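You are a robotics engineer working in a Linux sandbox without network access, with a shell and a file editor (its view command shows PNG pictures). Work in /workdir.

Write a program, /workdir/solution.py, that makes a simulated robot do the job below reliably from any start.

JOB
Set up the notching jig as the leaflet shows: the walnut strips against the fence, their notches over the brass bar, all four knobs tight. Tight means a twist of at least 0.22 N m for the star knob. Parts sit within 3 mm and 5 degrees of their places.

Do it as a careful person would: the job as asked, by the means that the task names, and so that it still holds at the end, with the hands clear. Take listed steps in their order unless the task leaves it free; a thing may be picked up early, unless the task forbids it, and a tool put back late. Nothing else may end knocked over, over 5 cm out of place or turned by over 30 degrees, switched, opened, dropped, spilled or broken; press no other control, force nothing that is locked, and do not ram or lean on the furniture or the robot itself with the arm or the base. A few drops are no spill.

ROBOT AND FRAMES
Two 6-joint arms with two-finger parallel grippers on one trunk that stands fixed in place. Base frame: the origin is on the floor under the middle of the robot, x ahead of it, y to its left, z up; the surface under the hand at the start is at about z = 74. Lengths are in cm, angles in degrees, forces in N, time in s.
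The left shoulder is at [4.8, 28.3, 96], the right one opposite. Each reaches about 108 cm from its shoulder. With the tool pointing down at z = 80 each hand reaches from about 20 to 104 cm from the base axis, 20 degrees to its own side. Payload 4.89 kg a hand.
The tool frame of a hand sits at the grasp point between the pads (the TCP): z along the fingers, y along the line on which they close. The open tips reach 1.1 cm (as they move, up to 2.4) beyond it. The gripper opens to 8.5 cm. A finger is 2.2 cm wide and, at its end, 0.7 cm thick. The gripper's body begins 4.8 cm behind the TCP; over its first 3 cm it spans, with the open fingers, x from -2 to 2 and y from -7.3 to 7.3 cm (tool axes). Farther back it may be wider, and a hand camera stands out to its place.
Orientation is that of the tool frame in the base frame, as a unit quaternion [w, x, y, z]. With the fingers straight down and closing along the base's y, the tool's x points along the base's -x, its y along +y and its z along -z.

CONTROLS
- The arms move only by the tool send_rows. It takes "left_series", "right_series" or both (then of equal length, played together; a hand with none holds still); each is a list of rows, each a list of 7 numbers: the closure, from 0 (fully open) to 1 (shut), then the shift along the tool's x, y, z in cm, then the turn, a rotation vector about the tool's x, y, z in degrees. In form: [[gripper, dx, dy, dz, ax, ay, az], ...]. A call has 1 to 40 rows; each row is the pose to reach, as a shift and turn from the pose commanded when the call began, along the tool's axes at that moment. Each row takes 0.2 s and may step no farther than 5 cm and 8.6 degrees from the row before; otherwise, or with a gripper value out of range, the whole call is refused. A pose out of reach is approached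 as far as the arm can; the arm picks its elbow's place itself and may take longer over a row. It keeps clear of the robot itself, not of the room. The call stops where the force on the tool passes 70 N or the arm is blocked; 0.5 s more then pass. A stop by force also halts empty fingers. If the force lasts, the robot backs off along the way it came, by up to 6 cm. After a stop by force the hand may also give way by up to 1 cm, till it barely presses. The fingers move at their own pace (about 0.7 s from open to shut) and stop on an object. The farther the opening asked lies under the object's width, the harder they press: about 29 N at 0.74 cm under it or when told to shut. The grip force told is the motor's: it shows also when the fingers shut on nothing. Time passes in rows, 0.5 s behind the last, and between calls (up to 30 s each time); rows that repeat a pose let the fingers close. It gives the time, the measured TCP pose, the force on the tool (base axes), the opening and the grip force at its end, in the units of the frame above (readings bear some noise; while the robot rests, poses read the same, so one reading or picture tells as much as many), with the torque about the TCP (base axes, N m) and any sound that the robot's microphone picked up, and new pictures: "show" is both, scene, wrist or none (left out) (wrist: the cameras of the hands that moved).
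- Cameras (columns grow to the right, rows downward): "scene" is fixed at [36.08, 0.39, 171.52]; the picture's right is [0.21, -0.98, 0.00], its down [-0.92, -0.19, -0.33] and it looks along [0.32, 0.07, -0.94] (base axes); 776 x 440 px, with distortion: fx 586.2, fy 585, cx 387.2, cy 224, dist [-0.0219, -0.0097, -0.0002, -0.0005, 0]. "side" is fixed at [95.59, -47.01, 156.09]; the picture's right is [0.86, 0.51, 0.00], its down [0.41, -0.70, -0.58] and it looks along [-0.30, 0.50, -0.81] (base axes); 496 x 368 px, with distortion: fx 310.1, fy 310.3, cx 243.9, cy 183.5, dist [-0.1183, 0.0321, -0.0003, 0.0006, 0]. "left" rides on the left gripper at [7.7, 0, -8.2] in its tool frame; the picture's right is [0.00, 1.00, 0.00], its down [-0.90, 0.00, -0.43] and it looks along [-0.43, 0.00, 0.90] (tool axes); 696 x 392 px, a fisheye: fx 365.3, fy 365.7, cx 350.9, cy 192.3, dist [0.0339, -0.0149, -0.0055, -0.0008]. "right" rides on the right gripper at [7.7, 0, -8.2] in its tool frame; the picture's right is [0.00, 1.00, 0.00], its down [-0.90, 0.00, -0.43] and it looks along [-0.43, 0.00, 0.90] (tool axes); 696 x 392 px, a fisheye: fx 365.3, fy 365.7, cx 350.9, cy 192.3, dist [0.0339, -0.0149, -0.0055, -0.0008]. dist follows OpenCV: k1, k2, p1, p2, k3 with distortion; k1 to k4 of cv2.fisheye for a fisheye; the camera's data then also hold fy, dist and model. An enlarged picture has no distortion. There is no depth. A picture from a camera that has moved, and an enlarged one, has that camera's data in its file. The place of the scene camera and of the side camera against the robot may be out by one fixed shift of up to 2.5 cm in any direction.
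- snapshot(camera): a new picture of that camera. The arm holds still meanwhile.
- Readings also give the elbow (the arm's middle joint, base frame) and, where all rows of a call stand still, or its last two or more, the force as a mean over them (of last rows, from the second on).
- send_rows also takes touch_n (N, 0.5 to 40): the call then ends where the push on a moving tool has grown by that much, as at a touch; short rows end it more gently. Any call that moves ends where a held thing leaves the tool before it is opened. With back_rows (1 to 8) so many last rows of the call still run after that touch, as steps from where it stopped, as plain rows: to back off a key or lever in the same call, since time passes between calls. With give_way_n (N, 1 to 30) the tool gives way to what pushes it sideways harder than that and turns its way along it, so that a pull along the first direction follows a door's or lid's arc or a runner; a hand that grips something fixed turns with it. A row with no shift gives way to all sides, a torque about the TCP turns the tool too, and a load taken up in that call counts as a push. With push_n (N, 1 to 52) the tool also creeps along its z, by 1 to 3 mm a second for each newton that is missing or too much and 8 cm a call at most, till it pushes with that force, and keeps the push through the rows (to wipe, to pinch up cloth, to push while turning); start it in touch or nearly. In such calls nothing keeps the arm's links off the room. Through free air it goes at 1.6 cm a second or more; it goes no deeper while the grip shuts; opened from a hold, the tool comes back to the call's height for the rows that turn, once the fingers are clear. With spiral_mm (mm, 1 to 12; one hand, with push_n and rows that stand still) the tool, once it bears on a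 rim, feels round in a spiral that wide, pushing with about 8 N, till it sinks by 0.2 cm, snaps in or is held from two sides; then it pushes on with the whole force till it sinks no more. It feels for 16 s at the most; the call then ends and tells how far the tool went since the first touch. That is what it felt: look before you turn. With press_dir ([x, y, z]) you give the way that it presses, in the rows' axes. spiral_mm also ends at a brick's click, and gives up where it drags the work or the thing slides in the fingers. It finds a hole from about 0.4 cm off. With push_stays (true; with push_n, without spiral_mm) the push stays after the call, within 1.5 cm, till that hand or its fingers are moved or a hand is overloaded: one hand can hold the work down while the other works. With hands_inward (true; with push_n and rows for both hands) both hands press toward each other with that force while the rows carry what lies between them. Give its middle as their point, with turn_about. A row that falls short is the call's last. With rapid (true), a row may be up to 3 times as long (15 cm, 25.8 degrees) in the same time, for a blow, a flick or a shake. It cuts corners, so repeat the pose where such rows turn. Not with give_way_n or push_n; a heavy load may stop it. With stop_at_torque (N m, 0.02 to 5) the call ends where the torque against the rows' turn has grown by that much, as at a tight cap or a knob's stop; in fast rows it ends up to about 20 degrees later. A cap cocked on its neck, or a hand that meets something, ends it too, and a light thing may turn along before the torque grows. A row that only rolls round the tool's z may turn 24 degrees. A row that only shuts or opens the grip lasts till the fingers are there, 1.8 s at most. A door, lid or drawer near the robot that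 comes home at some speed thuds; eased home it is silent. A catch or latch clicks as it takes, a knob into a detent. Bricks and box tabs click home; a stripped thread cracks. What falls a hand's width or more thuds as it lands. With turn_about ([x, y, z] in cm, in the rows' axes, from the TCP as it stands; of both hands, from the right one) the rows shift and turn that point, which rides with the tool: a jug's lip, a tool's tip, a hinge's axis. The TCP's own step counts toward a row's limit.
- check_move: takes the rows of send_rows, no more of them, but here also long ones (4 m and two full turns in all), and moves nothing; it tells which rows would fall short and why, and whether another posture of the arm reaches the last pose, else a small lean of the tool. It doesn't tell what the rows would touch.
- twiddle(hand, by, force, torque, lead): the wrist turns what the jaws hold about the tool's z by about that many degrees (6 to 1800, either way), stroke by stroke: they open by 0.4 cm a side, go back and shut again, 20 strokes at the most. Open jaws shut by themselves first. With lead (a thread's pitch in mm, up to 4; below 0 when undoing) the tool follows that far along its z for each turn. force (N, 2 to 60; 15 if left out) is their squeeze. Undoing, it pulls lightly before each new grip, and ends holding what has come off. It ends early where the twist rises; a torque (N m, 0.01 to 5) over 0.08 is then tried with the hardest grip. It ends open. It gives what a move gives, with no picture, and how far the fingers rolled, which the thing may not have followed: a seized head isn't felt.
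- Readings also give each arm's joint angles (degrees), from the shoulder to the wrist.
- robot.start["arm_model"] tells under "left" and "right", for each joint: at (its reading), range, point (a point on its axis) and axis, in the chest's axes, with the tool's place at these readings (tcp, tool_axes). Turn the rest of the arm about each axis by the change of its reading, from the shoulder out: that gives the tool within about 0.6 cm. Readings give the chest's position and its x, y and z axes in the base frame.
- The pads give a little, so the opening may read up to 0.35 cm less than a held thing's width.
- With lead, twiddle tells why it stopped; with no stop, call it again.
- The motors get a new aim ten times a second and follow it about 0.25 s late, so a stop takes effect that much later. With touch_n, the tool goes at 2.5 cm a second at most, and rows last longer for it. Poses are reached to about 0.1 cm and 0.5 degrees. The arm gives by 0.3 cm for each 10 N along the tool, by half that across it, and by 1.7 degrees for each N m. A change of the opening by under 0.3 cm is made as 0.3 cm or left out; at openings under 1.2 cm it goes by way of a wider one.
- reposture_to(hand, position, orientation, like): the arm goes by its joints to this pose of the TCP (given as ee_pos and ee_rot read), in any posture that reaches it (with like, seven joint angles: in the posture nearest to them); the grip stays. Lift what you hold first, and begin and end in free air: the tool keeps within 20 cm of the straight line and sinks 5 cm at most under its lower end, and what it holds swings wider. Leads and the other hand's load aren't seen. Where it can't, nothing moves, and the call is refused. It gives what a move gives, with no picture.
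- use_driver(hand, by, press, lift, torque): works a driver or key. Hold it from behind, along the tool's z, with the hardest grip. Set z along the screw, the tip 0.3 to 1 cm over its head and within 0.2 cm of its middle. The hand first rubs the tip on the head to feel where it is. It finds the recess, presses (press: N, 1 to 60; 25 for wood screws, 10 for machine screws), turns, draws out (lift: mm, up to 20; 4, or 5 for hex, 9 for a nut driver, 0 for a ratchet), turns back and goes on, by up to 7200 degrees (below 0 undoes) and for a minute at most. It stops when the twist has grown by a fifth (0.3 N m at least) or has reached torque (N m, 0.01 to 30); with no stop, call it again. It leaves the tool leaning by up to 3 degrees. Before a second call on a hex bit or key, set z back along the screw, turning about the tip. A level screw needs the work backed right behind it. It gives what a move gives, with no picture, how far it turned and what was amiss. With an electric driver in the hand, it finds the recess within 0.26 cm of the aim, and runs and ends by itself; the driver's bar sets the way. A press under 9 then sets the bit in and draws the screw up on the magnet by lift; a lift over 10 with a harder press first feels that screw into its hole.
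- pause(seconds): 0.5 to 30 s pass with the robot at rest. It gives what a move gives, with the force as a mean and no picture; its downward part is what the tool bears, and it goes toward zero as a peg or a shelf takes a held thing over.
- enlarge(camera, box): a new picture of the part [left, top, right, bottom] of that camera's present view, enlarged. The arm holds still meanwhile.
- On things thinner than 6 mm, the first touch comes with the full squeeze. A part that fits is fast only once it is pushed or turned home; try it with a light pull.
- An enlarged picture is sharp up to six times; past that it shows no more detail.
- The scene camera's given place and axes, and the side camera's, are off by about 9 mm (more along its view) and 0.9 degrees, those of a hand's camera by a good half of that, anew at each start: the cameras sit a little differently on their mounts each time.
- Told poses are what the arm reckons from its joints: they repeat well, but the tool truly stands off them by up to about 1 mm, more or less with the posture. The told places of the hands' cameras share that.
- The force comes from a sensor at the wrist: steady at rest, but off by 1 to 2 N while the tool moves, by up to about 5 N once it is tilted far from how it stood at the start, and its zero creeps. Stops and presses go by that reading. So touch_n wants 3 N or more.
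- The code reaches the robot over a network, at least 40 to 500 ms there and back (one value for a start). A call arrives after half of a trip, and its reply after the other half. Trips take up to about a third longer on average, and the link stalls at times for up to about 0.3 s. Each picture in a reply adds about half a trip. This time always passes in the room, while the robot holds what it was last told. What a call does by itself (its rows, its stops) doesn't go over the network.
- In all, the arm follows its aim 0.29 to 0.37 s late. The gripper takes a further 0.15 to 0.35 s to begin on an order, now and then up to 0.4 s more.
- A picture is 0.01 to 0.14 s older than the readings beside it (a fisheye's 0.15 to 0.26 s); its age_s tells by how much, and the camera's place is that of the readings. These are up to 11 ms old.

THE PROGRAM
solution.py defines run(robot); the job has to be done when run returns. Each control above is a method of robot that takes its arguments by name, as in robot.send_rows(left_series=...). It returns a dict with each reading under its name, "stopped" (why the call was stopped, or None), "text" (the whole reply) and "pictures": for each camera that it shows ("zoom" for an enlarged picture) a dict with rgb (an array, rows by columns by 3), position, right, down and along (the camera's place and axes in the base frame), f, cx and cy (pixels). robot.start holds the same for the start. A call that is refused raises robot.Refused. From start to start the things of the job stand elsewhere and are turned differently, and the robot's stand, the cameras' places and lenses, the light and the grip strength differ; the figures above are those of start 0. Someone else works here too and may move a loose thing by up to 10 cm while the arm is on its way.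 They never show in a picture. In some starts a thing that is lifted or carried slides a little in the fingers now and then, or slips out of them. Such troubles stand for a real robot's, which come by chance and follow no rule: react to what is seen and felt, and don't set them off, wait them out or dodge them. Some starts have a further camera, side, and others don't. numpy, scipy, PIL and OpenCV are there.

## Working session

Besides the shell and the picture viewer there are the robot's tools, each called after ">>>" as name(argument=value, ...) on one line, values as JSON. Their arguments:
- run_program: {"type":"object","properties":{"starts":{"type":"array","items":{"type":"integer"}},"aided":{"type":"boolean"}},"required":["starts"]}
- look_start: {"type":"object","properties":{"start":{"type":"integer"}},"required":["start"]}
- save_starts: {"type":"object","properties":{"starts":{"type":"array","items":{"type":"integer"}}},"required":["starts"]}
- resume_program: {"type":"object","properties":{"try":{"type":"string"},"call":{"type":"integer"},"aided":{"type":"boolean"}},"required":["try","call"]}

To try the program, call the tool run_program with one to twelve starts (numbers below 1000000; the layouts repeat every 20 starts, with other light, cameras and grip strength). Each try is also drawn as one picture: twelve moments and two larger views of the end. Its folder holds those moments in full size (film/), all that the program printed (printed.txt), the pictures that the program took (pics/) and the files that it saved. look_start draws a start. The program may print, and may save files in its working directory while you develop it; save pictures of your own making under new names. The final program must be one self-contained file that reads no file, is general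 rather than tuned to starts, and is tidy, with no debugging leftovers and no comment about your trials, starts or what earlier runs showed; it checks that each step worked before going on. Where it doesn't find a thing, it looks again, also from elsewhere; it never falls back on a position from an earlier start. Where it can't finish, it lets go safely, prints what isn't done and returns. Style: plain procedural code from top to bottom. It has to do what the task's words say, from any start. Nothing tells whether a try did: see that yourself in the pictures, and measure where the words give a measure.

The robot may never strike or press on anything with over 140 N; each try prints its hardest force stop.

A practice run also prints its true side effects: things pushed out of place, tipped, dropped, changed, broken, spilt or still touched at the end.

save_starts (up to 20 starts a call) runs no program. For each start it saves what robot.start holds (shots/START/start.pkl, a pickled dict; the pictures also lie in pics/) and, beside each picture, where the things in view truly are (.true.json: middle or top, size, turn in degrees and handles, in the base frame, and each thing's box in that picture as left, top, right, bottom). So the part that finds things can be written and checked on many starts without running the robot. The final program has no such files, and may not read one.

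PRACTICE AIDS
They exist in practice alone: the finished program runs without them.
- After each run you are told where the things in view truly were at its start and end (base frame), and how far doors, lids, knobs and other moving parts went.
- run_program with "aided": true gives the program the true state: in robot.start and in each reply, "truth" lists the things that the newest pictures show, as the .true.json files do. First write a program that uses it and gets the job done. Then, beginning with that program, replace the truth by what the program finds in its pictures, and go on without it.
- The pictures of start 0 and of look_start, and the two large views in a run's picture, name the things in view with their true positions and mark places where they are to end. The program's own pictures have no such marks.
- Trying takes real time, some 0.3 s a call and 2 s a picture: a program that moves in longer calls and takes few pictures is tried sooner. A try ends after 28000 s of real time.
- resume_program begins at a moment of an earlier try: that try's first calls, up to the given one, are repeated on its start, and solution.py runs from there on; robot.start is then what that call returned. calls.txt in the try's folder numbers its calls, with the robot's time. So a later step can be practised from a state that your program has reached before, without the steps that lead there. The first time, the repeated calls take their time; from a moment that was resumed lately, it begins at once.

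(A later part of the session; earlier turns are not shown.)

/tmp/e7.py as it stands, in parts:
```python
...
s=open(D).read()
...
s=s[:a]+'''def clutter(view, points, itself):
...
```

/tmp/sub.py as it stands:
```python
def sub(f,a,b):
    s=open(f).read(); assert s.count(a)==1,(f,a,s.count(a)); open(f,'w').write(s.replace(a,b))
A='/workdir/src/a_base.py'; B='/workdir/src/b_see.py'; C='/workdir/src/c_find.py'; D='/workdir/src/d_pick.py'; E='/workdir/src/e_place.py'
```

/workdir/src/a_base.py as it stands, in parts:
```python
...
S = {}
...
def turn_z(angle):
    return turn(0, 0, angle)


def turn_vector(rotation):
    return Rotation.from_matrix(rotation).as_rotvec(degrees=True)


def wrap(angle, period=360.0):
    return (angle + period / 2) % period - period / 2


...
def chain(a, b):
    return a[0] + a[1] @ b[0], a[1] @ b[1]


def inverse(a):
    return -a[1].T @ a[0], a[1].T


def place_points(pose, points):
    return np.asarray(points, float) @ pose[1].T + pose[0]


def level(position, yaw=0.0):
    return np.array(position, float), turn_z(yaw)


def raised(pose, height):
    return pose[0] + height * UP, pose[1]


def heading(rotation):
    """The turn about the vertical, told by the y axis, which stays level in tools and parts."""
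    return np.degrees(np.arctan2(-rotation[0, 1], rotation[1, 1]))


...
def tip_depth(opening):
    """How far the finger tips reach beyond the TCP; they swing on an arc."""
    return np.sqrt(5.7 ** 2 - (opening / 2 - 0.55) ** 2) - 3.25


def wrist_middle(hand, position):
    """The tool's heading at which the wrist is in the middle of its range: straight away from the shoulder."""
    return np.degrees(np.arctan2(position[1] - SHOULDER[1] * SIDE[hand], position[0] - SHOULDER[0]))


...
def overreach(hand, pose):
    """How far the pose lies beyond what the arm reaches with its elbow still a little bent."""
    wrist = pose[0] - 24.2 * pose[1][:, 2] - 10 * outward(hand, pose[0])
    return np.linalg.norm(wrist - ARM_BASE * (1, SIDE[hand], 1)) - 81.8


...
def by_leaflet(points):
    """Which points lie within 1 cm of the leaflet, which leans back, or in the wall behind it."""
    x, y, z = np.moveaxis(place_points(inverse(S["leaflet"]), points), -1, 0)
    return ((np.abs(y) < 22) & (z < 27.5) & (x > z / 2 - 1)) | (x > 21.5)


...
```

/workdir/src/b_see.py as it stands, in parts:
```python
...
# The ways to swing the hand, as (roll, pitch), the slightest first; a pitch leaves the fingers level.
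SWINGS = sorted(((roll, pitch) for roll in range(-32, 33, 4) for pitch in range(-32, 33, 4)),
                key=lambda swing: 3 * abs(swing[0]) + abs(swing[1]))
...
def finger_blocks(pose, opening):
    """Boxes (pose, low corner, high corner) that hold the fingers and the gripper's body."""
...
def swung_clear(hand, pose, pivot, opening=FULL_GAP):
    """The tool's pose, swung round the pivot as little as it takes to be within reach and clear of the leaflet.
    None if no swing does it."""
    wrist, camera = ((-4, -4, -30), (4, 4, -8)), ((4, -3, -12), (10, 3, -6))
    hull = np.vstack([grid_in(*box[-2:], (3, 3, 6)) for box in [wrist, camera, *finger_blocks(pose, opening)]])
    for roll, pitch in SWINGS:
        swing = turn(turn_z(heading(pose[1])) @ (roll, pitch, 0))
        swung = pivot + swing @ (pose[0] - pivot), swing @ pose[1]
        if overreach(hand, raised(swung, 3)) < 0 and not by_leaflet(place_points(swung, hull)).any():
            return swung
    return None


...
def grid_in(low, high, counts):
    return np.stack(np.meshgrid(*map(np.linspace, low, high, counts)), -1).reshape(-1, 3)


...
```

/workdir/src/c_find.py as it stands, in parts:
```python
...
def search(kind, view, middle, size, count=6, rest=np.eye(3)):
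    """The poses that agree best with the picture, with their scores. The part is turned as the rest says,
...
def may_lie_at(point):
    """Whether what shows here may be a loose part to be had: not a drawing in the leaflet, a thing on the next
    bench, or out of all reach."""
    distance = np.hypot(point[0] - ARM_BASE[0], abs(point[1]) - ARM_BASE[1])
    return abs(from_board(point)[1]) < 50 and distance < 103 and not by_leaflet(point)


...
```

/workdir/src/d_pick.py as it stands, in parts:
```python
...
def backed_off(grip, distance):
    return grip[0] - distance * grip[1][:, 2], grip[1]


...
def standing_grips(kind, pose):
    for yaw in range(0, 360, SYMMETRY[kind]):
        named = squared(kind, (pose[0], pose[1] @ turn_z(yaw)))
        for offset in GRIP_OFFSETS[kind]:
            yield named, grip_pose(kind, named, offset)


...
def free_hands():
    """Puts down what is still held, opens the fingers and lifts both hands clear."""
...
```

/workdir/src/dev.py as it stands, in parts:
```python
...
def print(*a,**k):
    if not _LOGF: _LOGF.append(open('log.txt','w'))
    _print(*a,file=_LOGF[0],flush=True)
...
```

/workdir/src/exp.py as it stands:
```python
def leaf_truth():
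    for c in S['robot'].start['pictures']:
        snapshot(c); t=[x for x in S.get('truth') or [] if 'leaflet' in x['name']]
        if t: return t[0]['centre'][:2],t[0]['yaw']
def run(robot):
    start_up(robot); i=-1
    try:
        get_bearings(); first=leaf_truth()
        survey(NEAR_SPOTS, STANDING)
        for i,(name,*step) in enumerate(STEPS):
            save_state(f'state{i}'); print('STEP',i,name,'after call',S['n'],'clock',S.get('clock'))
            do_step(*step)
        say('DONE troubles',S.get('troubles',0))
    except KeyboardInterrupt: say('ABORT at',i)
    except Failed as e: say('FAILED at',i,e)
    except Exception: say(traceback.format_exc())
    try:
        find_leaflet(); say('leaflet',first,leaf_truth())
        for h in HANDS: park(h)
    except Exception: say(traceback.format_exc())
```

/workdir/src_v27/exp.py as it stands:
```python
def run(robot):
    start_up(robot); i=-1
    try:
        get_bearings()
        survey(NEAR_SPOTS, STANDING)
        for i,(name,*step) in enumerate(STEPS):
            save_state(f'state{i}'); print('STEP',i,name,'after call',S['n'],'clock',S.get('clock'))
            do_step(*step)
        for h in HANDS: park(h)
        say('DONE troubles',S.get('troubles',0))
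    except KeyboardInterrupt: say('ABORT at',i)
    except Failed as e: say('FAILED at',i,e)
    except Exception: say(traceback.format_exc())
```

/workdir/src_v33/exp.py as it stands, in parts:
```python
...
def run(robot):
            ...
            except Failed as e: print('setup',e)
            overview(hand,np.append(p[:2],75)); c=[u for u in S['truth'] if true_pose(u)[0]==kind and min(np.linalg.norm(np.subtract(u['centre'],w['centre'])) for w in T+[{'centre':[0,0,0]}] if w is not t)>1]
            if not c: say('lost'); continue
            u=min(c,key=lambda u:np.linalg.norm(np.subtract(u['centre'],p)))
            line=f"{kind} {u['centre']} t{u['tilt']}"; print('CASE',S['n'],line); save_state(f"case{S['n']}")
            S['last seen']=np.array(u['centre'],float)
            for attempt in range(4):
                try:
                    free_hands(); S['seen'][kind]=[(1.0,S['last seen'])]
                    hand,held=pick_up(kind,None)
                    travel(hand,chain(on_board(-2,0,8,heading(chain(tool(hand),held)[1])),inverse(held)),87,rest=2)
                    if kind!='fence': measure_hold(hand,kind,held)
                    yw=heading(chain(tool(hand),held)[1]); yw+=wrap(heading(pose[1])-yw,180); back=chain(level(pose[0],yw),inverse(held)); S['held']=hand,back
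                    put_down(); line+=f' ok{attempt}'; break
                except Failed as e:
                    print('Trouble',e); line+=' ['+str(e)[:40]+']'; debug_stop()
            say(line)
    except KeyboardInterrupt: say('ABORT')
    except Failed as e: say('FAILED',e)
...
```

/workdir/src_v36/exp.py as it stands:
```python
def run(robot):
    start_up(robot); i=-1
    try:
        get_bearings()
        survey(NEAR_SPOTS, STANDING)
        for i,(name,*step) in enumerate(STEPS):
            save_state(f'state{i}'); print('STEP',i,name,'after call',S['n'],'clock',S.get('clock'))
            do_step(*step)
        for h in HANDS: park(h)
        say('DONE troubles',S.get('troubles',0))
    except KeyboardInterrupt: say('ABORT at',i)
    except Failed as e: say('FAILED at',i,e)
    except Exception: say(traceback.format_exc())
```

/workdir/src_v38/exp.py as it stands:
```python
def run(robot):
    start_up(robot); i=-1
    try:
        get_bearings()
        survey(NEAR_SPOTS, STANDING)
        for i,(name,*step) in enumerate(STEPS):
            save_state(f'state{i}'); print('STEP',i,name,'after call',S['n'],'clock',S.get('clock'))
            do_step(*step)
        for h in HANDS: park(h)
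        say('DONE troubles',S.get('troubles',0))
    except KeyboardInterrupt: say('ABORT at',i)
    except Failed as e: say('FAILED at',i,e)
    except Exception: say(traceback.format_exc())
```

```bash
cd /workdir; cp -r src src_v42; python3 - <<'E'
import sys; sys.path.insert(0,'/tmp')
from sub import *
sub(B,'for roll in range(-32, 33, 4) for pitch in range(-32, 33, 4))','for roll in range(-32, 33, 4) for pitch in range(-52, 53, 4))')
sub(B,'''    """The tool's pose, swung round the pivot as little as it takes to be within reach and clear of the leaflet.
    None if no swing does it."""
    wrist, camera = ((-4, -4, -30), (4, 4, -8)), ((4, -3, -12), (10, 3, -6))
    hull = np.vstack([grid_in(*box[-2:], (3, 3, 6)) for box in [wrist, camera, *finger_blocks(pose, opening)]])
''','''    """The tool's pose, swung round the pivot as little as it takes to be within reach and clear of the leaflet,
    with its camera clear of the table. None if no swing does it."""
    wrist, camera = ((-4, -4, -30), (4, 4, -8)), ((4, -3, -12), (10, 3, -6))
    hull = [grid_in(*box[-2:], (3, 3, 6)) for box in [camera, wrist, *finger_blocks(pose, opening)]]
''')
sub(B,'''        if overreach(hand, raised(swung, 3)) < 0 and not by_leaflet(place_points(swung, hull)).any():
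            return swung
''','''        points = place_points(swung, hull)
        if overreach(hand, raised(swung, 3)) < 0 and points[0, :, 2].min() > S["table"] and not by_leaflet(points).any():
            return swung
''')
sub(C,'distance < 103','distance < 110')
E
grep -n "S\[\"table\"\] and not" src/b_see.py | awk '{print length}'; cat > /tmp/t1.py <<'E'
import sys,pickle; sys.path.insert(0,'/workdir')
import importlib, solution as s, numpy as np
s.S.update(pickle.load(open('/workdir/runs/042_start17/state11.pkl','rb')))
for p in [(99.2,-5.3),(104.4,-10.1),(106,-5),(108,-5),(110,-12),(112,-15)]:
  for ky in (0,20,40):
    pose=s.level((*p,76.4),ky)
    hand='right'; out=[]
    mid=s.wrist_middle(hand,pose[0])
    for named,grip in s.standing_grips('knob',pose):
        swing=s.wrap(s.heading(grip[1])-mid)
        st=grip[0], s.turn_z(np.clip(swing,-171,171)-swing)@grip[1]
        g=s.swung_clear(hand,st,s.backed_off(st,0.4-s.tip_depth(4.7))[0],4.7)
        if g: out.append((round(swing),s.turn_vector(s.chain(s.inverse(g),st)[1]).round().tolist()[:2]))
    print(p,ky,round(np.hypot(p[0]-6,abs(p[1])-42),1),out)
E
cp src/exp_full.py.txt src/exp.py; sh mk.sh; python3 /tmp/t1.py
```

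```text
125
(99.2, -5.3) 0 100.2 [(-14, [16.0, 16.0]), (46, [0.0, 28.0]), (106, [-20.0, 0.0]), (166, [-16.0, -16.0]), (-134, [-0.0, -28.0]), (-74, [28.0, -24.0])]
(99.2, -5.3) 20 100.2 [(6, [8.0, 20.0]), (66, [-4.0, 36.0]), (126, [-16.0, -12.0]), (-174, [-8.0, -20.0]), (-114, [0.0, -48.0]), (-54, [32.0, -12.0])]
(99.2, -5.3) 40 100.2 [(26, [-0.0, 24.0]), (86, [-20.0, -0.0]), (146, [-16.0, -12.0]), (-154, [0.0, -24.0]), (-94, [16.0, -32.0])]
(104.4, -10.1) 0 103.4 [(-10, [0.0, 32.0]), (50, [0.0, 44.0]), (110, [-28.0, -0.0]), (170, [0.0, -32.0]), (-130, [-0.0, -44.0]), (-70, [28.0, 0.0])]
(104.4, -10.1) 20 103.4 [(10, [0.0, 28.0]), (70, [-16.0, 32.0]), (130, [-16.0, -28.0]), (-170, [0.0, -28.0]), (-110, [16.0, -32.0]), (-50, [20.0, 20.0])]
(104.4, -10.1) 40 103.4 [(30, [0.0, 32.0]), (90, [-28.0, -0.0]), (150, [-0.0, -40.0]), (-150, [0.0, -32.0]), (-90, [28.0, 0.0]), (-30, [8.0, 32.0])]
(106, -5) 0 106.6 [(-13, [8.0, 36.0]), (47, [-12.0, 40.0]), (167, [-8.0, -36.0]), (-133, [4.0, -48.0])]
(106, -5) 20 106.6 [(7, [0.0, 36.0]), (67, [-24.0, 32.0]), (127, [-28.0, -24.0]), (-173, [0.0, -36.0]), (-113, [20.0, -44.0])]
(106, -5) 40 106.6 [(27, [0.0, 40.0]), (147, [-20.0, -32.0]), (-153, [0.0, -40.0]), (-33, [28.0, 24.0])]
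(108, -5) 0 108.5 [(-13, [12.0, 40.0]), (47, [-24.0, 36.0]), (167, [-8.0, -44.0]), (-133, [8.0, -52.0])]
(108, -5) 20 108.5 [(7, [0.0, 44.0]), (67, [-28.0, 36.0]), (127, [-32.0, -28.0]), (-173, [0.0, -44.0]), (-113, [28.0, -36.0])]
(108, -5) 40 108.5 [(27, [-12.0, 40.0]), (147, [-20.0, -40.0]), (-153, [0.0, -48.0]), (-33, [28.0, 32.0])]
(110, -12) 0 108.2 [(-9, [0.0, 44.0]), (51, [-24.0, 32.0]), (171, [0.0, -44.0]), (-129, [12.0, -48.0])]
(110, -12) 20 108.2 [(11, [0.0, 40.0]), (71, [-32.0, 28.0]), (131, [-24.0, -40.0]), (-169, [0.0, -40.0]), (-109, [28.0, -40.0]), (-49, [28.0, 32.0])]
(110, -12) 40 108.2 [(31, [-12.0, 40.0]), (151, [-4.0, -52.0]), (-149, [0.0, -48.0]), (-29, [16.0, 40.0])]
(112, -15) 0 109.4 [(53, [-28.0, 36.0]), (173, [-0.0, -48.0]), (-127, [16.0, -52.0])]
(112, -15) 20 109.4 [(13, [0.0, 44.0]), (133, [-28.0, -36.0]), (-167, [0.0, -44.0]), (-107, [32.0, -44.0]), (-47, [28.0, 36.0])]
(112, -15) 40 109.4 [(33, [-16.0, 40.0]), (153, [-8.0, -52.0]), (-147, [0.0, -52.0]), (-27, [24.0, 36.0])]
```

```bash
cd /workdir; python3 - <<'E'
import sys; sys.path.insert(0,'/tmp')
from sub import *
sub(B,'''        points = place_points(swung, hull)
        if overreach(hand, raised(swung, 3)) < 0 and points[0, :, 2].min() > S["table"] and not by_leaflet(points).any():
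            return swung
''','''        points = place_points(swung, hull)
        clear = points[0, :, 2].min() > S["table"] + 1 and not by_leaflet(points).any()
        if clear and overreach(hand, raised(swung, 3)) < 0:
            return swung
''')
E
(echo "STATE='/workdir/runs/042_start17/state11.pkl'; FIRST=11; END=12; LAST=(99.2,-5.3,75.5)"; cat src/exp_resume.py.txt | sed '/^_appeal/,$d') > src/exp.py; sed -i "s/    try:\n        kind/XX/" src/exp.py; python3 - <<'E'
s=open('/workdir/src/exp.py').read()
s=s.replace("    try:\n        kind=","    try:\n        free_hands()\n        kind=")
open('/workdir/src/exp.py','w').write(s)
E
sh mk.sh; python3 /tmp/t1.py | head -12; cat src/exp.py
```

```text
(99.2, -5.3) 0 100.2 [(-14, [16.0, 16.0]), (46, [0.0, 28.0]), (106, [-20.0, 0.0]), (166, [-16.0, -16.0]), (-134, [-0.0, -28.0]), (-74, [28.0, -24.0])]
(99.2, -5.3) 20 100.2 [(6, [8.0, 20.0]), (66, [-4.0, 36.0]), (126, [-16.0, -12.0]), (-174, [-8.0, -20.0]), (-114, [0.0, -48.0]), (-54, [32.0, -12.0])]
(99.2, -5.3) 40 100.2 [(26, [-0.0, 24.0]), (86, [-20.0, -0.0]), (146, [-16.0, -12.0]), (-154, [0.0, -24.0]), (-94, [16.0, -32.0])]
(104.4, -10.1) 0 103.4 [(-10, [0.0, 32.0]), (50, [-4.0, 36.0]), (110, [-28.0, -0.0]), (170, [0.0, -32.0]), (-130, [-0.0, -44.0]), (-70, [28.0, 0.0])]
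(104.4, -10.1) 20 103.4 [(10, [0.0, 28.0]), (70, [-16.0, 32.0]), (130, [-16.0, -28.0]), (-170, [0.0, -28.0]), (-110, [16.0, -32.0]), (-50, [20.0, 20.0])]
(104.4, -10.1) 40 103.4 [(30, [0.0, 32.0]), (90, [-28.0, -0.0]), (150, [-0.0, -40.0]), (-150, [0.0, -32.0]), (-90, [28.0, 0.0]), (-30, [8.0, 32.0])]
(106, -5) 0 106.6 [(-13, [8.0, 36.0]), (47, [-20.0, 32.0]), (167, [-8.0, -36.0]), (-133, [4.0, -48.0])]
(106, -5) 20 106.6 [(7, [0.0, 36.0]), (67, [-24.0, 32.0]), (127, [-28.0, -24.0]), (-173, [0.0, -36.0]), (-113, [20.0, -44.0])]
(106, -5) 40 106.6 [(27, [0.0, 40.0]), (147, [-20.0, -32.0]), (-153, [0.0, -40.0]), (-33, [28.0, 24.0])]
(108, -5) 0 108.5 [(47, [-32.0, 28.0]), (167, [-8.0, -44.0]), (-133, [8.0, -52.0])]
(108, -5) 20 108.5 [(67, [-32.0, 28.0]), (127, [-32.0, -28.0]), (-173, [0.0, -44.0]), (-113, [28.0, -36.0])]
(108, -5) 40 108.5 [(147, [-20.0, -40.0]), (-153, [0.0, -48.0]), (-33, [32.0, 28.0])]
STATE='/workdir/runs/042_start17/state11.pkl'; FIRST=11; END=12; LAST=(99.2,-5.3,75.5)
def run(robot):
    resume(robot,STATE); MAXT[0]=8; S['held']=None
    for h in HANDS: S['closure'][h]=float(np.clip(1-gap(h)/8.5,0,1))
    try:
        free_hands()
        kind=STEPS[FIRST][1]; S['seen'][kind].insert(0,(1.0,np.array(LAST,float)))
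        for i,(name,*step) in list(enumerate(STEPS))[FIRST:END]:
            save_state(f'state{i}'); print('STEP',i,name,'after call',S['n'],'clock',S.get('clock'))
            do_step(*step)
        for h in HANDS: park(h)
        say('DONE troubles',S.get('troubles',0))
    except KeyboardInterrupt: say('ABORT at',i)
    except Failed as e: say('FAILED at',i,e)
    except Exception: say(traceback.format_exc())
```

>>> resume_program(try="runs/042_start17", call=539, aided=true)

```text
start 17: the program ran to its end; ended at 1640 s after 79 calls; force stops 0; side effects: none; picture: runs/043_start17/film.png
truly, at the start (base frame, cm): notching board middle [69.1, -4.7, 77.3], turned -45.0 degrees; pine fence middle [54.5, -14.1, 75.6], turned -49.0 degrees; brass index bar middle [35.9, -3.7, 74.8], turned 30.0 degrees; walnut strip middle [46.2, 16.8, 75.7], turned 45.0 degrees; walnut strip middle [48.7, 14.2, 75.7], turned 45.0 degrees; walnut strip middle [51.3, 11.7, 75.7], turned 45.0 degrees; walnut strip middle [53.8, 9.1, 75.7], turned 45.0 degrees; hold-down arm middle [72.3, -37.6, 74.8], turned 89.0 degrees; hold-down arm middle [89.2, -33.9, 74.8], turned -166.0 degrees; star knob middle [83.9, -21.0, 75.2], turned -52.0 degrees; star knob middle [96.8, -12.4, 75.2], turned 165.0 degrees; star knob middle [90.7, -16.1, 75.2], turned 42.0 degrees; star knob middle [99.2, -5.3, 75.2], turned 132.0 degrees; leaflet middle [78.7, 17.1, 87.3], turned -48.0 degrees
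truly, at the end (base frame, cm): notching board middle [69.1, -4.8, 77.3], turned -45.0 degrees; pine fence middle [73.1, -0.8, 77.6], turned 135.0 degrees; brass index bar middle [69.3, -4.5, 76.0], turned -45.0 degrees; walnut strip middle [69.8, -4.0, 77.0], turned -45.0 degrees; walnut strip middle [70.3, -3.5, 77.0], turned -45.0 degrees; walnut strip middle [70.8, -3.0, 77.0], turned -45.0 degrees; walnut strip middle [71.3, -2.5, 77.0], turned -45.0 degrees; hold-down arm middle [62.9, -0.7, 77.6], turned -45.0 degrees; hold-down arm middle [73.1, -10.9, 77.6], turned -45.0 degrees; star knob middle [81.0, -8.8, 80.4], turned -23.0 degrees; star knob middle [62.6, -1.1, 80.4], turned 159.0 degrees; star knob middle [65.1, 7.1, 80.4], turned -9.0 degrees; star knob middle [72.7, -11.3, 80.4], turned 88.0 degrees
DONE troubles 1
```

```bash
cd /workdir; cut -c1-230 runs/043_start17/log.txt | grep -v TRUE | head -70
```

```text
  #492 1410.7 paus r {'seconds': 0.5} p[97.38 -7.02 81.3 ] y41.3 l22.9 F[ 0.2 -0.7  0.4] T[0.07, 0.04, 0.02] g4.67/0.0 
  #493 1412.3 send r  p[97.38 -7.03 81.3 ] y41.3 l22.9 F[ 0.7 -0.8  0.5] T[0.08, 0.1, 0.05] g5.89/0.1 
  #494 1413.7 send r  p[96.21 -8.04 86.04] y41.3 l22.9 F[ 0.9 -0.7 -0.1] T[0.08, 0.1, 0.04] g5.89/0.0 
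  #495 1418.1 send r  p[ 49.92 -46.   103.7 ] y0.2 l0.6 F[0.3 0.2 0.5] T[-0.01, 0.05, -0.01] g5.89/0.0 
STEP 11 a knob on a hold-down arm after call 495 clock 1418.1
seen knob [(1.0, [99.0, -5.0]), (0.57, [25.0, 4.0]), (0.51, [37.0, 21.0])]
  #496 1422.3 send r  p[89.9  -5.51 95.26] y-0.1 l15.5 F[ 0.6 -0.4 -0.2] T[0.06, 0.05, 0.01] g8.49/0.0 
  #498 1430.5 send r {'touch_n': 8} p[101.4  -10.9   84.38] y9.9 l28.4 F[ 1.   0.2 -0.7] T[-0.02, 0.04, -0.01] g4.67/0.0 
  #500 1433.2 send r {'touch_n': 8} p[100.78 -10.74  84.21] y53.3 l19.5 F[ 0.4 -0.3  0.1] T[0.04, 0.04, 0.0] g4.67/0.0 right hand out of reach, approached as far as the arm can: row 9 (row 9: joint 3 at its end (1 is at the should
look #501 knob [104.32 -10.07  76.5 ] y-17.83 t[-0.22  0.45] q=0.67  [ 0.77 -0.22] ERR[-0.08  0.03  0.1 ] 0
  #502 1448.6 send r {'touch_n': 8} p[101.86 -12.22  80.9 ] y42.1 l31.4 F[ 0.5 -0.5  0.3] T[0.03, 0.06, 0.05] g4.67/0.1 
still #503 knob [104.32 -10.07  76.5 ] y-17.83 t[-0.22  0.45] q=0.76   ERR[-0.08  0.03  0.1 ] 0
  #504 1452.0 send r {'touch_n': 4} p[103.63 -10.68  77.19] y42.3 l31.7 F[ 0.7 -0.9  0.4] T[0.07, 0.08, 0.07] g4.67/0.2 
  #505 1453.6 send r  p[103.64 -10.7   77.2 ] y42.2 l31.7 F[ 0.7 -1.3  0.1] T[0.12, 0.07, 0.09] g3.45/26.7 
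  #506 1454.8 send r  p[103.66 -10.7   77.47] y42.2 l31.7 F[ 0.9 -1.  -0.9] T[0.13, 0.06, 0.07] g3.45/27.4 
  #507 1456.4 send r {'touch_n': 6} p[103.62 -10.7   79.21] y42.2 l31.7 F[ 1.2 -0.8 -0.2] T[0.06, 0.11, 0.07] g3.45/26.8 
  #508 1462.3 send r  p[64.27 -8.96 80.27] y15.2 l31.8 F[ 0.9 -0.6 -1. ] T[0.07, 0.02, 0.06] g3.45/26.7 
  #509 1464.4 send r {'touch_n': 4} p[64.27 -8.92 79.09] y15.2 l31.8 F[ 1.1 -0.3 -0.3] T[0.04, 0.04, 0.05] g3.45/26.7 stopped in row 6 (right hand): TOUCH'
  #510 1465.9 send r  p[64.22 -8.94 79.08] y15.2 l31.8 F[ 1.1 -0.5 -0.1] T[0.06, 0.08, 0.06] g4.67/0.0 
  #511 1467.7 send r  p[62.15 -9.48 86.02] y15.2 l31.8 F[ 0.6 -0.1 -1.2] T[0.02, -0.04, 0.0] g4.67/0.1 
seen knob [(1.0, [65.0, -9.0]), (0.57, [25.0, 4.0]), (0.51, [37.0, 21.0]), (0.5, [99.0, -5.0])]
  #512 1470.7 send r  p[65.6  -8.67 98.14] y-0.2 l10.1 F[-0.3 -0.9  0.6] T[0.15, -0.06, -0.02] g8.51/0.0 
  #514 1477.5 send r {'touch_n': 8} p[66.29 -9.64 84.82] y-50.1 l0.3 F[-0.1 -0.6  1.4] T[0.11, -0.03, 0.01] g4.71/0.1 
  #516 1481.5 send r {'touch_n': 8} p[66.37 -7.79 84.83] y50.1 l0.1 F[ 0.3 -0.5  0.8] T[0.1, 0.03, 0.01] g4.71/0.1 
look #517 knob [65.13 -8.7  78.46] y15.21 t[0.09 0.79] q=0.90  [1.   0.09] ERR[0.03 0.   0.06] 0
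  #518 1494.3 send r {'touch_n': 8} p[65.19 -8.69 83.76] y15.6 l0.7 F[ 0.2 -0.1  1.1] T[0.03, 0.01, 0.02] g4.71/0.0 
still #519 knob [65.13 -8.7  78.46] y15.21 t[0.09 0.79] q=0.86   ERR[0.03 0.   0.06] 0
  #520 1497.4 send r {'touch_n': 4} p[65.15 -8.67 79.41] y15.1 l1.1 F[ 0.1 -0.5  0.9] T[0.11, 0.0, 0.01] g4.71/0.1 
  #521 1499.7 send r  p[65.15 -8.66 79.42] y15.1 l1.0 F[ 0.  -0.7  0.5] T[0.12, -0.02, 0.01] g3.45/26.6 
  #522 1500.9 send r  p[65.16 -8.66 79.72] y15.1 l1.0 F[ 0.1 -0.2  0.7] T[0.06, -0.01, 0.0] g3.45/26.6 
  #523 1502.5 send r {'touch_n': 6} p[65.16 -8.66 81.5 ] y15.1 l1.0 F[-0.1 -0.6  0. ] T[0.12, -0.02, 0.0] g3.45/26.2 
  #524 1504.9 send r  p[ 72.71 -11.26  85.1 ] y14.1 l0.2 F[-0.3 -0.7  0.5] T[0.12, -0.06, 0.01] g3.45/27.1 
hover #525 board [69.09 -4.77 76.  ] y45.16 t[-0. -0.] q=1.00 d=[-0. -0. -0.] y-0.01 t[ 0. -0.]  ERR[-0.01 -0.07  0.  ] 0
held #526 knob [ 72.77 -11.24  84.04] y14.22 t[-0.29 -0.08] q=0.93 d=[ 0.06 -0.   -0.11] y0.08 t[-0.42 -0.18]  ERR[ 0.07  0.06 -0.06] 0
  #527 1506.2 send r  p[ 72.73 -11.26  85.33] y14.1 l0.1 F[-0.1 -0.6  0. ] T[0.1, -0.03, 0.0] g3.45/26.8 
  #528 1508.8 send r {'touch_n': 4} p[ 72.71 -11.29  83.37] y13.6 l0.5 F[ 0.  -0.4  1.4] T[0.11, -0.03, 0.01] g3.45/26.3 stopped in row 10 (right hand): TOUCH'
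lowered #528  [-0.02 -0.01  0.7 ] y-0.43 t[-0.14  0.25] q=0.00   
  #529 1512.7 send r  p[ 72.68 -11.3   83.32] y-105.8 l0.5 F[-6.3 -3.9  1.5] T[0.11, -0.09, 0.04] g3.47/26.3 
  #530 1515.2 send r  p[ 72.67 -11.3   83.33] y-106.0 l0.5 F[ 0.3 -0.8  0.5] T[0.12, 0.04, 0.01] g4.67/0.0 
  #531 1518.2 send r  p[ 72.85 -11.21  83.33] y134.1 l0.8 F[ 0.5 -0.6  0.2] T[0.12, 0.05, 0.0] g4.67/0.0 
  #532 1519.4 send r  p[ 72.75 -11.29  83.12] y134.1 l0.1 F[ 0.  -0.4  0.6] T[0.08, -0.01, 0.01] g4.67/0.0 
  #533 1521.2 send r  p[ 72.74 -11.29  83.13] y134.1 l0.1 F[ 0.2 -0.4  0.6] T[0.08, 0.0, -0.01] g3.45/27.1 
  #534 1526.4 send r {'stop_at_torque': 0.12} p[ 72.72 -11.24  83.05] y-105.8 l0.2 F[-0.2  1.9  0.6] T[0.12, -0.04, 0.03] g3.45/26.6 
  #535 1532.1 send r  p[ 72.73 -11.29  83.06] y134.1 l0.3 F[ 0.  -0.4  0.3] T[0.08, -0.02, 0.01] g3.45/26.7 
  #536 1537.7 send r {'stop_at_torque': 0.12} p[ 72.74 -11.24  82.96] y-106.0 l0.1 F[-1.7 -0.3  0.7] T[0.0, -0.25, 0.05] g3.45/26.3 
  #537 1542.6 send r  p[ 72.76 -11.29  82.95] y134.2 l0.0 F[0.1 0.5 1.1] T[0.06, -0.08, 0.02] g3.45/26.4 
  #538 1547.7 send r {'stop_at_torque': 0.12} p[ 72.74 -11.24  82.89] y-106.0 l0.2 F[-0.3 -0.2  0.6] T[0.08, -0.06, 0.04] g3.45/26.9 
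  #539 1552.7 send r  p[ 72.73 -11.25  82.9 ] y133.8 l0.3 F[-3.1 -0.4  1.6] T[0.05, -0.02, 0.01] g3.45/26.7 
  #540 1558.7 send r {'stop_at_torque': 0.12} p[ 72.73 -11.29  82.8 ] y-105.6 l0.2 F[-0.2 -0.6  0.5] T[0.11, -0.02, 0.04] g3.45/26.6 
  #541 1563.5 send r  p[ 72.77 -11.3   82.81] y134.1 l0.1 F[-0.4 -0.3  0.2] T[0.04, -0.04, 0.0] g3.47/26.5 
  #542 1569.3 send r {'stop_at_torque': 0.12} p[ 72.75 -11.25  82.72] y-105.8 l0.2 F[0.4 1.9 0.6] T[0.1, 0.0, 0.04] g3.45/26.6 
  #543 1574.8 send r  p[ 72.74 -11.27  82.73] y134.4 l0.2 F[-0.1 -0.6  0.6] T[0.09, -0.04, 0.03] g3.45/26.5 
  #544 1580.2 send r {'stop_at_torque': 0.12} p[ 72.72 -11.28  82.64] y-106.1 l0.2 F[-0.2 -0.3  0.6] T[0.07, -0.02, 0.04] g3.45/26.4 
  #545 1585.1 send r  p[ 72.76 -11.29  82.64] y133.8 l0.3 F[-0.8 -0.8  0.5] T[0.03, -0.01, 0.0] g3.45/26.2 
  #546 1591.1 send r {'stop_at_torque': 0.12} p[ 72.74 -11.22  82.56] y-105.7 l0.3 F[-0.1  2.1  0.6] T[0.05, -0.28, 0.05] g3.45/27.2 
  #547 1596.6 send r  p[ 72.76 -11.29  82.55] y134.3 l0.0 F[-0.2 -0.5  0.8] T[0.09, -0.05, 0.01] g3.45/26.9 
  #548 1602.0 send r {'stop_at_torque': 0.12} p[ 72.76 -11.26  82.46] y-105.8 l0.0 F[ 0.2 -0.6  0.8] T[0.1, -0.02, 0.04] g3.45/26.6 
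  #549 1606.8 send r  p[ 72.75 -11.26  82.45] y134.1 l0.2 F[-0.1 -1.2  1. ] T[0.17, 0.01, 0.0] g3.45/26.8 
  #550 1610.3 send r {'stop_at_torque': 0.12} p[ 72.78 -11.28  82.41] y14.9 l0.2 F[0.  0.  0.7] T[-0.29, -0.14, -0.1] g3.45/26.8 stopped in row 12 (right hand): the torque grew by the amount asked; the commanded pose is now the me
  #551 1611.3 send r  p[ 72.77 -11.27  82.41] y13.6 l0.1 F[ 1.8 -1.7  0.5] T[0.6, 0.0, 0.01] g3.45/26.8 
  #552 1612.3 send r  p[ 72.77 -11.27  82.41] y11.7 l0.1 F[ 1.3 -2.3  0.4] T[0.55, -0.06, 0.04] g3.45/26.9 
  #553 1613.3 send r  p[ 72.77 -11.27  82.41] y9.8 l0.2 F[ 1.8 -1.4  0.8] T[0.63, 0.05, 0.01] g3.45/26.8 
  #554 1614.3 send r  p[ 72.76 -11.28  82.42] y8.1 l0.1 F[ 1.3 -0.3  0.7] T[-0.06, 0.07, 0.15] g3.45/27.1 
  #555 1615.2 send r  p[ 72.76 -11.28  82.42] y5.8 l0.1 F[-1.9 -0.4  2.3] T[-0.39, -0.14, 0.23] g3.45/26.9 
  #556 1616.2 send r  p[ 72.76 -11.28  82.42] y4.0 l0.1 F[1.3 0.5 0.6] T[-0.02, 0.27, 0.18] g3.45/27.0 
  #557 1617.2 send r  p[ 72.76 -11.28  82.42] y1.8 l0.1 F[ 0.  -1.6  0.7] T[0.27, -0.2, 0.21] g3.45/26.6 
  #558 1618.2 send r  p[ 72.76 -11.28  82.42] y0.1 l0.1 F[ 0.4 -3.1  0.6] T[0.52, -0.08, 0.21] g3.45/26.2 
  #559 1619.2 send r  p[ 72.76 -11.29  82.42] y-2.1 l0.2 F[-0.3 -0.2  1. ] T[-0.29, -0.08, 0.33] g3.45/26.1 
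tight #560 knob [ 72.83 -11.31  81.51] y-1.97 t[0.02 0.04] q=0.93 d=[ 0.04 -0.04 -0.1 ] y0.09 t[0.02 0.04]  ERR[ 0.13 -0.01 -0.09] 0
  #561 1621.0 send r  p[ 72.75 -11.28  82.41] y-2.5 l0.2 F[ 0.1 -0.4  0.6] T[0.09, -0.01, 0.01] g4.88/0.0 
```

```bash
cd /workdir; cat > /tmp/tq.py <<'E'
import re,sys,glob
for f in sorted(glob.glob('runs/04[0-3]*/log.txt')+glob.glob('runs/03[67]*/log.txt')):
    L=open(f).read().split('\n')
    for i,l in enumerate(L):
        if l.startswith('tight #'):
            seq=[];j=i-1
            while 'stop_at_torque' not in L[j] and j>0:
                m=re.search(r'T\[(.*?), (.*?), (.*?)\] g(.*?)/([\d.]+)',L[j])
                if m: seq.append(float(m[3])); g=(m[4],m[5]) if len(seq)==1 else g
                j-=1
            print(f[5:16],seq[::-1],g)
E
python3 /tmp/tq.py | head -80
```

```text
037_start18 [0.12, 0.27, 0.32] ('3.44', '34.4')
037_start18 [0.25, 0.27, 0.29, 0.31, 0.42] ('3.48', '34.6')
037_start18 [-0.01, 0.17, 0.1, 0.15, 0.0, 0.12, 0.19, 0.27, 0.3, 0.24, 0.33] ('3.48', '33.9')
037_start18 [0.02, 0.15, 0.2, 0.19, 0.25, 0.26, 0.19, 0.27, 0.3, 0.27, 0.34] ('3.48', '35.1')
037_start18 [0.06, 0.24, 0.25, 0.21, 0.36] ('3.49', '43.7')
037_start18 [0.27, 0.2, 0.21, 0.43] ('3.49', '44.7')
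037_start18 [0.12, 0.11, 0.12, 0.17, 0.06, 0.1, 0.28] ('3.43', '44.9')
037_start18 [0.1, 0.13, 0.13, 0.16, 0.18, 0.0, 0.22, 0.06, 0.26, 0.16, 0.16, 0.16, 0.34] ('3.49', '45.0')
037_start18 [0.15, 0.3, 0.23, 0.31, 0.4] ('3.48', '23.2')
037_start18 [0.25, 0.23, 0.31, 0.43] ('3.48', '23.0')
037_start18 [0.1, 0.18, 0.09, 0.18, 0.13, 0.2, 0.27, 0.22, 0.33] ('3.44', '22.6')
037_start18 [0.17, 0.06, 0.17, 0.17, 0.24, 0.13, 0.15, 0.21, 0.3, 0.32] ('3.48', '22.5')
037_start18 [0.2, 0.21, 0.28, 0.43] ('3.47', '33.5')
037_start18 [0.2, 0.32] ('3.44', '33.3')
037_start18 [0.06, -0.04, 0.08, 0.07, 0.19, 0.16, 0.26, 0.27, 0.2, 0.35] ('3.47', '33.9')
037_start18 [0.01, 0.25, 0.14, 0.2, 0.23, 0.2, 0.36] ('3.47', '34.1')
037_start18 [0.14, 0.31] ('3.43', '33.8')
037_start18 [0.05, 0.23, 0.23, 0.39] ('3.43', '33.8')
037_start18 [0.1, 0.17, 0.2, 0.21, 0.22, 0.27, 0.21, 0.27, 0.23, 0.25, 0.4] ('3.48', '33.9')
037_start18 [0.11, 0.11, -0.02, 0.0, 0.2, 0.22, 0.08, 0.17, 0.1, 0.2, 0.22, 0.38] ('3.48', '33.7')
037_start18 [0.22, 0.28, 0.27, 0.29, 0.37] ('3.48', '26.8')
037_start18 [0.18, 0.28, 0.38] ('3.48', '26.8')
037_start18 [0.09, 0.03, 0.15, 0.15, 0.22, 0.23, 0.21, 0.23, 0.27, 0.33] ('3.48', '27.0')
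037_start18 [0.14, 0.15, 0.13, 0.19, 0.19, 0.16, 0.17, 0.24, 0.27, 0.28, 0.33] ('3.48', '26.7')
037_start18 [0.26, 0.17, 0.26, 0.35] ('3.43', '40.7')
037_start18 [0.2, 0.29, 0.32] ('3.43', '41.6')
037_start18 [0.12, 0.06, 0.1, 0.18, 0.18, 0.15, 0.06, 0.25, 0.27, 0.19, 0.23, 0.32] ('3.43', '41.6')
037_start18 [-0.06, 0.03, -0.04, -0.01, 0.16, 0.26, 0.21, 0.28, 0.15, 0.2, 0.28, 0.3, 0.29, 0.38] ('3.48', '41.8')
037_start18 [0.29, 0.2, 0.35] ('3.43', '26.3')
037_start18 [0.21, 0.36] ('3.43', '27.4')
037_start18 [0.16, 0.16, 0.21, 0.05, 0.22, 0.1, 0.25, 0.23, 0.31, 0.29, 0.31, 0.26, 0.37] ('3.47', '26.6')
037_start18 [0.04, 0.23, 0.1, 0.29, 0.3, 0.32, 0.3, 0.33, 0.27, 0.31, 0.43] ('3.47', '26.8')
037_start18 [0.27, 0.17, 0.36] ('3.43', '33.2')
037_start18 [0.23, 0.31] ('3.43', '34.0')
037_start18 [0.16, 0.06, 0.2, 0.17, 0.22, 0.09, 0.15, 0.3, 0.2, 0.31, 0.41] ('3.46', '34.1')
037_start18 [0.11, -0.02, 0.15, 0.06, 0.19, 0.09, 0.21, 0.24, 0.26, 0.11, 0.25, 0.29, 0.33] ('3.46', '33.1')
037_start18 [0.12, 0.17, 0.29] ('3.49', '23.7')
037_start18 [0.27, 0.21, 0.27, 0.45] ('3.49', '23.0')
037_start18 [0.1, 0.08, 0.1, 0.19, 0.09, 0.2, 0.24, 0.28, 0.32] ('3.49', '24.2')
037_start18 [0.12, 0.15, 0.11, 0.19, 0.1, 0.1, 0.24, 0.26, 0.28, 0.3] ('3.49', '23.8')
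042_start12 [0.08, 0.01, 0.19, 0.03, 0.27, 0.35] ('3.47', '40.4')
042_start12 [0.17, 0.0, 0.28, 0.33] ('3.47', '39.5')
042_start12 [0.08, 0.21, 0.16, 0.2, 0.15, 0.22, 0.12, 0.21, 0.29, 0.34] ('3.47', '39.7')
042_start12 [0.13, -0.05, 0.16, 0.18, 0.22, 0.21, 0.04, 0.24, 0.18, 0.26, 0.31, 0.35] ('3.47', '40.2')
042_start17 [0.21, 0.18, 0.26, 0.19, 0.41] ('3.47', '27.2')
042_start17 [0.15, 0.19, 0.32] ('3.45', '27.0')
042_start17 [0.21, 0.07, 0.15, 0.22, 0.18, 0.19, 0.31] ('3.45', '26.8')
042_start34 [0.15, 0.23, 0.25, 0.3] ('3.43', '41.5')
042_start34 [0.26, 0.16, 0.2, 0.35] ('3.48', '42.0')
042_start34 [0.08, 0.0, 0.2, 0.1, 0.19, 0.17, 0.27] ('3.43', '41.7')
042_start34 [0.05, 0.09, 0.14, -0.09, -0.04, 0.14, 0.19, 0.22, 0.24, 0.06, 0.13, 0.3] ('3.48', '42.1')
042_start35 [0.2, 0.26, 0.2, 0.37] ('3.47', '35.9')
042_start35 [0.24, 0.25, 0.35] ('3.45', '35.8')
042_start35 [0.13, 0.08, 0.11, 0.13, 0.18, 0.15, 0.26, 0.27, 0.22, 0.26, 0.31] ('3.45', '35.6')
042_start35 [0.13, 0.16, 0.18, 0.19, 0.2, 0.23, 0.11, 0.22, 0.27, 0.29, 0.28, 0.29, 0.41] ('3.45', '36.0')
042_start36 [0.26, 0.29, 0.34] ('3.48', '21.6')
042_start36 [0.23, 0.27, 0.36] ('3.48', '21.9')
042_start36 [0.18, 0.19, 0.22, 0.2, 0.2, 0.25, 0.24, 0.28, 0.31, 0.33] ('3.48', '21.4')
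042_start36 [0.16, 0.19, 0.18, 0.19, 0.23, 0.18, 0.22, 0.3, 0.33] ('3.44', '21.9')
042_start39 [0.3] ('3.44', '32.0')
042_start39 [0.28, 0.33] ('3.44', '32.1')
042_start39 [-0.02, 0.06, 0.13, 0.18, 0.04, 0.21, 0.21, 0.12, 0.15, 0.29] ('3.47', '31.4')
042_start39 [0.07, -0.03, 0.13, 0.01, 0.19, 0.02, 0.2, 0.23, 0.08, 0.14, 0.27] ('3.47', '31.6')
043_start17 [0.01, 0.04, 0.01, 0.15, 0.23, 0.18, 0.21, 0.21, 0.33] ('3.45', '26.1')
```

```bash
cd /workdir; ls runs | sed 's/_start.*//' | uniq -c | tr '\n' ' '; echo; grep -il "crack\|strip.* thread" runs/*/printed.txt runs/*/log.txt 2>/dev/null | head; grep -l "twiddle" runs/*/solution.py | sed 's/_start.*//' | uniq | tr '\n' ' '; grep -h "twiddle\|twid" runs/00[0-9]*/printed.txt runs/00[0-9]*/log.txt runs/01[0-2]*/log.txt 2>/dev/null | cut -c1-330 | head -30
```

```text
      1 002       1 003       1 004       1 005       1 006       1 007       1 008       1 009       1 010       1 011      10 012       3 013       3 014       3 015       3 016       6 017       3 018       5 019      12 020       2 021       6 024       6 025       1 026       4 027       4 028       2 029       2 030       1 031       1 032       2 033       4 034       4 035       1 036      10 037      10 038       2 039       8 041       6 042       1 043 
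runs/007 runs/008   #57 127.9 twid r {'by': 360, 'force': 15, 'torque': 0.3, 'lead': 1.25} p[75.07 -8.33 83.17] y1.4 l1.0 F[-0.5 -0.1  0.6] T[0.0, -0.07, -0.01] g5.87/0.1 fingers rolled: 360.0 | strokes: 4
  #59 197.7 twid r {'by': 1800, 'force': 15, 'torque': 0.3, 'lead': 1.25} p[75.04 -8.36 82.78] y-138.9 l1.3 F[ 0.  -0.4  0.3] T[0.02, 0.0, 0.0] g5.97/0.0 fingers rolled: 1040.0 | strokes: 7
```

```bash
cd /workdir; for r in runs/00[7-9]* runs/01[01]*; do echo == $r; ls $r | head -3 >/dev/null; cat $r/printed.txt $r/log.txt 2>/dev/null | grep -n "twid\|torque\|undo\|break" | cut -c1-420 | tail -8; done; sed -n '/^def run/,$p' runs/009*/solution.py | head -60
```

```text
== runs/007_start0
== runs/008_start0
43:  #57 127.9 twid r {'by': 360, 'force': 15, 'torque': 0.3, 'lead': 1.25} p[75.07 -8.33 83.17] y1.4 l1.0 F[-0.5 -0.1  0.6] T[0.0, -0.07, -0.01] g5.87/0.1 fingers rolled: 360.0 | strokes: 4
48:  #59 197.7 twid r {'by': 1800, 'force': 15, 'torque': 0.3, 'lead': 1.25} p[75.04 -8.36 82.78] y-138.9 l1.3 F[ 0.  -0.4  0.3] T[0.02, 0.0, 0.0] g5.97/0.0 fingers rolled: 1040.0 | strokes: 7
== runs/009_start0
13:  #66 120.2 send r {'stop_at_torque': 0.1} p[75.06 -8.34 83.12] y-119.3 l0.1 F[-0.9  3.1  0.5] T[-0.08, -0.05, 0.03] g4.01/28.5 
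17:  #70 129.7 send r {'stop_at_torque': 0.1} p[75.07 -8.34 82.99] y-119.3 l0.3 F[-0.6  3.   0.5] T[-0.04, -0.02, 0.03] g4.01/28.8 
21:  #74 141.3 send r {'stop_at_torque': 0.1} p[75.07 -8.36 83.02] y-118.8 l0.3 F[-0.1  2.5  3.6] T[0.0, 0.02, 0.03] g4.01/28.6 
29:  #79 151.8 send r {'stop_at_torque': 0.1} p[75.07 -8.33 82.84] y-119.3 l0.3 F[-1.5  2.4  0.2] T[0.02, -0.21, 0.03] g4.01/28.3 
33:  #83 162.7 send r {'stop_at_torque': 0.1} p[75.06 -8.35 82.79] y-119.2 l0.3 F[-0.1  2.4  0.1] T[0.01, 0.07, 0.04] g4.01/28.8 
37:  #87 173.2 send r {'stop_at_torque': 0.1} p[75.06 -8.36 82.71] y-119.0 l0.0 F[-1.   2.8  0.1] T[-0.09, -0.12, 0.03] g4.01/29.2 
45:  #92 183.8 send r {'stop_at_torque': 0.1} p[75.05 -8.38 82.66] y-118.9 l0.3 F[0.  0.  0.1] T[-0.01, -0.01, 0.0] g4.01/29.0 
49:  #96 194.4 send r {'stop_at_torque': 0.1} p[75.02 -8.42 82.58] y-117.0 l0.1 F[-0.9 -0.1  0.3] T[0.02, -0.19, -0.15] g4.01/28.3 stopped in row 12 (right hand): the torque grew by the amount asked; the commanded pose is now the measured one
== runs/010_start0
339:  #326 561.4 send r {'stop_at_torque': 0.12} p[67.4  -4.41 83.14] y-105.3 l0.2 F[-0.9  3.1  0. ] T[0.06, -0.31, 0.05] g3.44/28.7 
343:  #330 570.0 send r {'stop_at_torque': 0.12} p[67.37 -4.46 83.06] y-105.0 l0.1 F[-0.5 -0.1  0.7] T[0.04, -0.1, 0.02] g3.44/28.8 
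347:  #334 579.9 send r {'stop_at_torque': 0.12} p[67.37 -4.41 82.95] y-105.3 l0.1 F[-0.6  0.1 -0.4] T[0.06, -0.3, 0.04] g3.44/29.1 
351:  #338 589.0 send r {'stop_at_torque': 0.12} p[67.36 -4.43 82.86] y-105.3 l0.1 F[-0.8 -0.2  0.2] T[0.0, -0.11, 0.03] g3.44/28.5 
355:  #342 599.4 send r {'stop_at_torque': 0.12} p[67.37 -4.44 82.77] y-105.2 l0.2 F[-1.6 -0.2 -0.4] T[-0.01, -0.33, 0.01] g3.44/28.6 
359:  #346 609.3 send r {'stop_at_torque': 0.12} p[67.37 -4.43 82.7 ] y-105.3 l0.0 F[-1.2 -0.9  0.4] T[0.08, -0.27, 0.01] g3.48/28.5 
363:  #350 619.0 send r {'stop_at_torque': 0.12} p[67.36 -4.46 82.58] y-105.3 l0.2 F[-1.3 -0.4  0.1] T[0.08, -0.3, 0.02] g3.48/29.0 
367:  #354 626.9 send r {'stop_at_torque': 0.12} p[67.34 -4.48 82.55] y6.3 l0.3 F[ 0.3 -1.1  0.5] T[-0.13, 0.12, -0.19] g3.44/29.1 stopped in row 8 (right hand): the torque grew by the amount asked; the commanded pose is now the measured one
== runs/011_start0
def run(robot):
    resume(robot,'/workdir/runs/008_start0/state.pkl')
    h='right'
    stud=on_board(5.6,-11.2,0)[0]
    set_fingers(h,5.0)
    z=tool(h)[0][2]
    move(h,((stud[0],stud[1],z)*np.ones(3),pointing_down(121)),rest=1)
    for i in range(12):
        set_fingers(h,0)
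        y0=wrist_yaw(h,tool(h)[1])
        r=roll(h,240,0.125,stop_at_torque=0.1)
        if r['stopped']: break
        set_fingers(h,4.8)
        roll(h,-240,step=24)
        if i%3==0: tell('knob',h)
    tell('knob',h)
    for i in range(10):
        roll(h,3); call('pause',seconds=0.5)
        if abs(S['now'][h+'_torque'][2])>0.6: break
    set_fingers(h,5.0)
    tell('knob',h); tell('board'); tell('fence')
```

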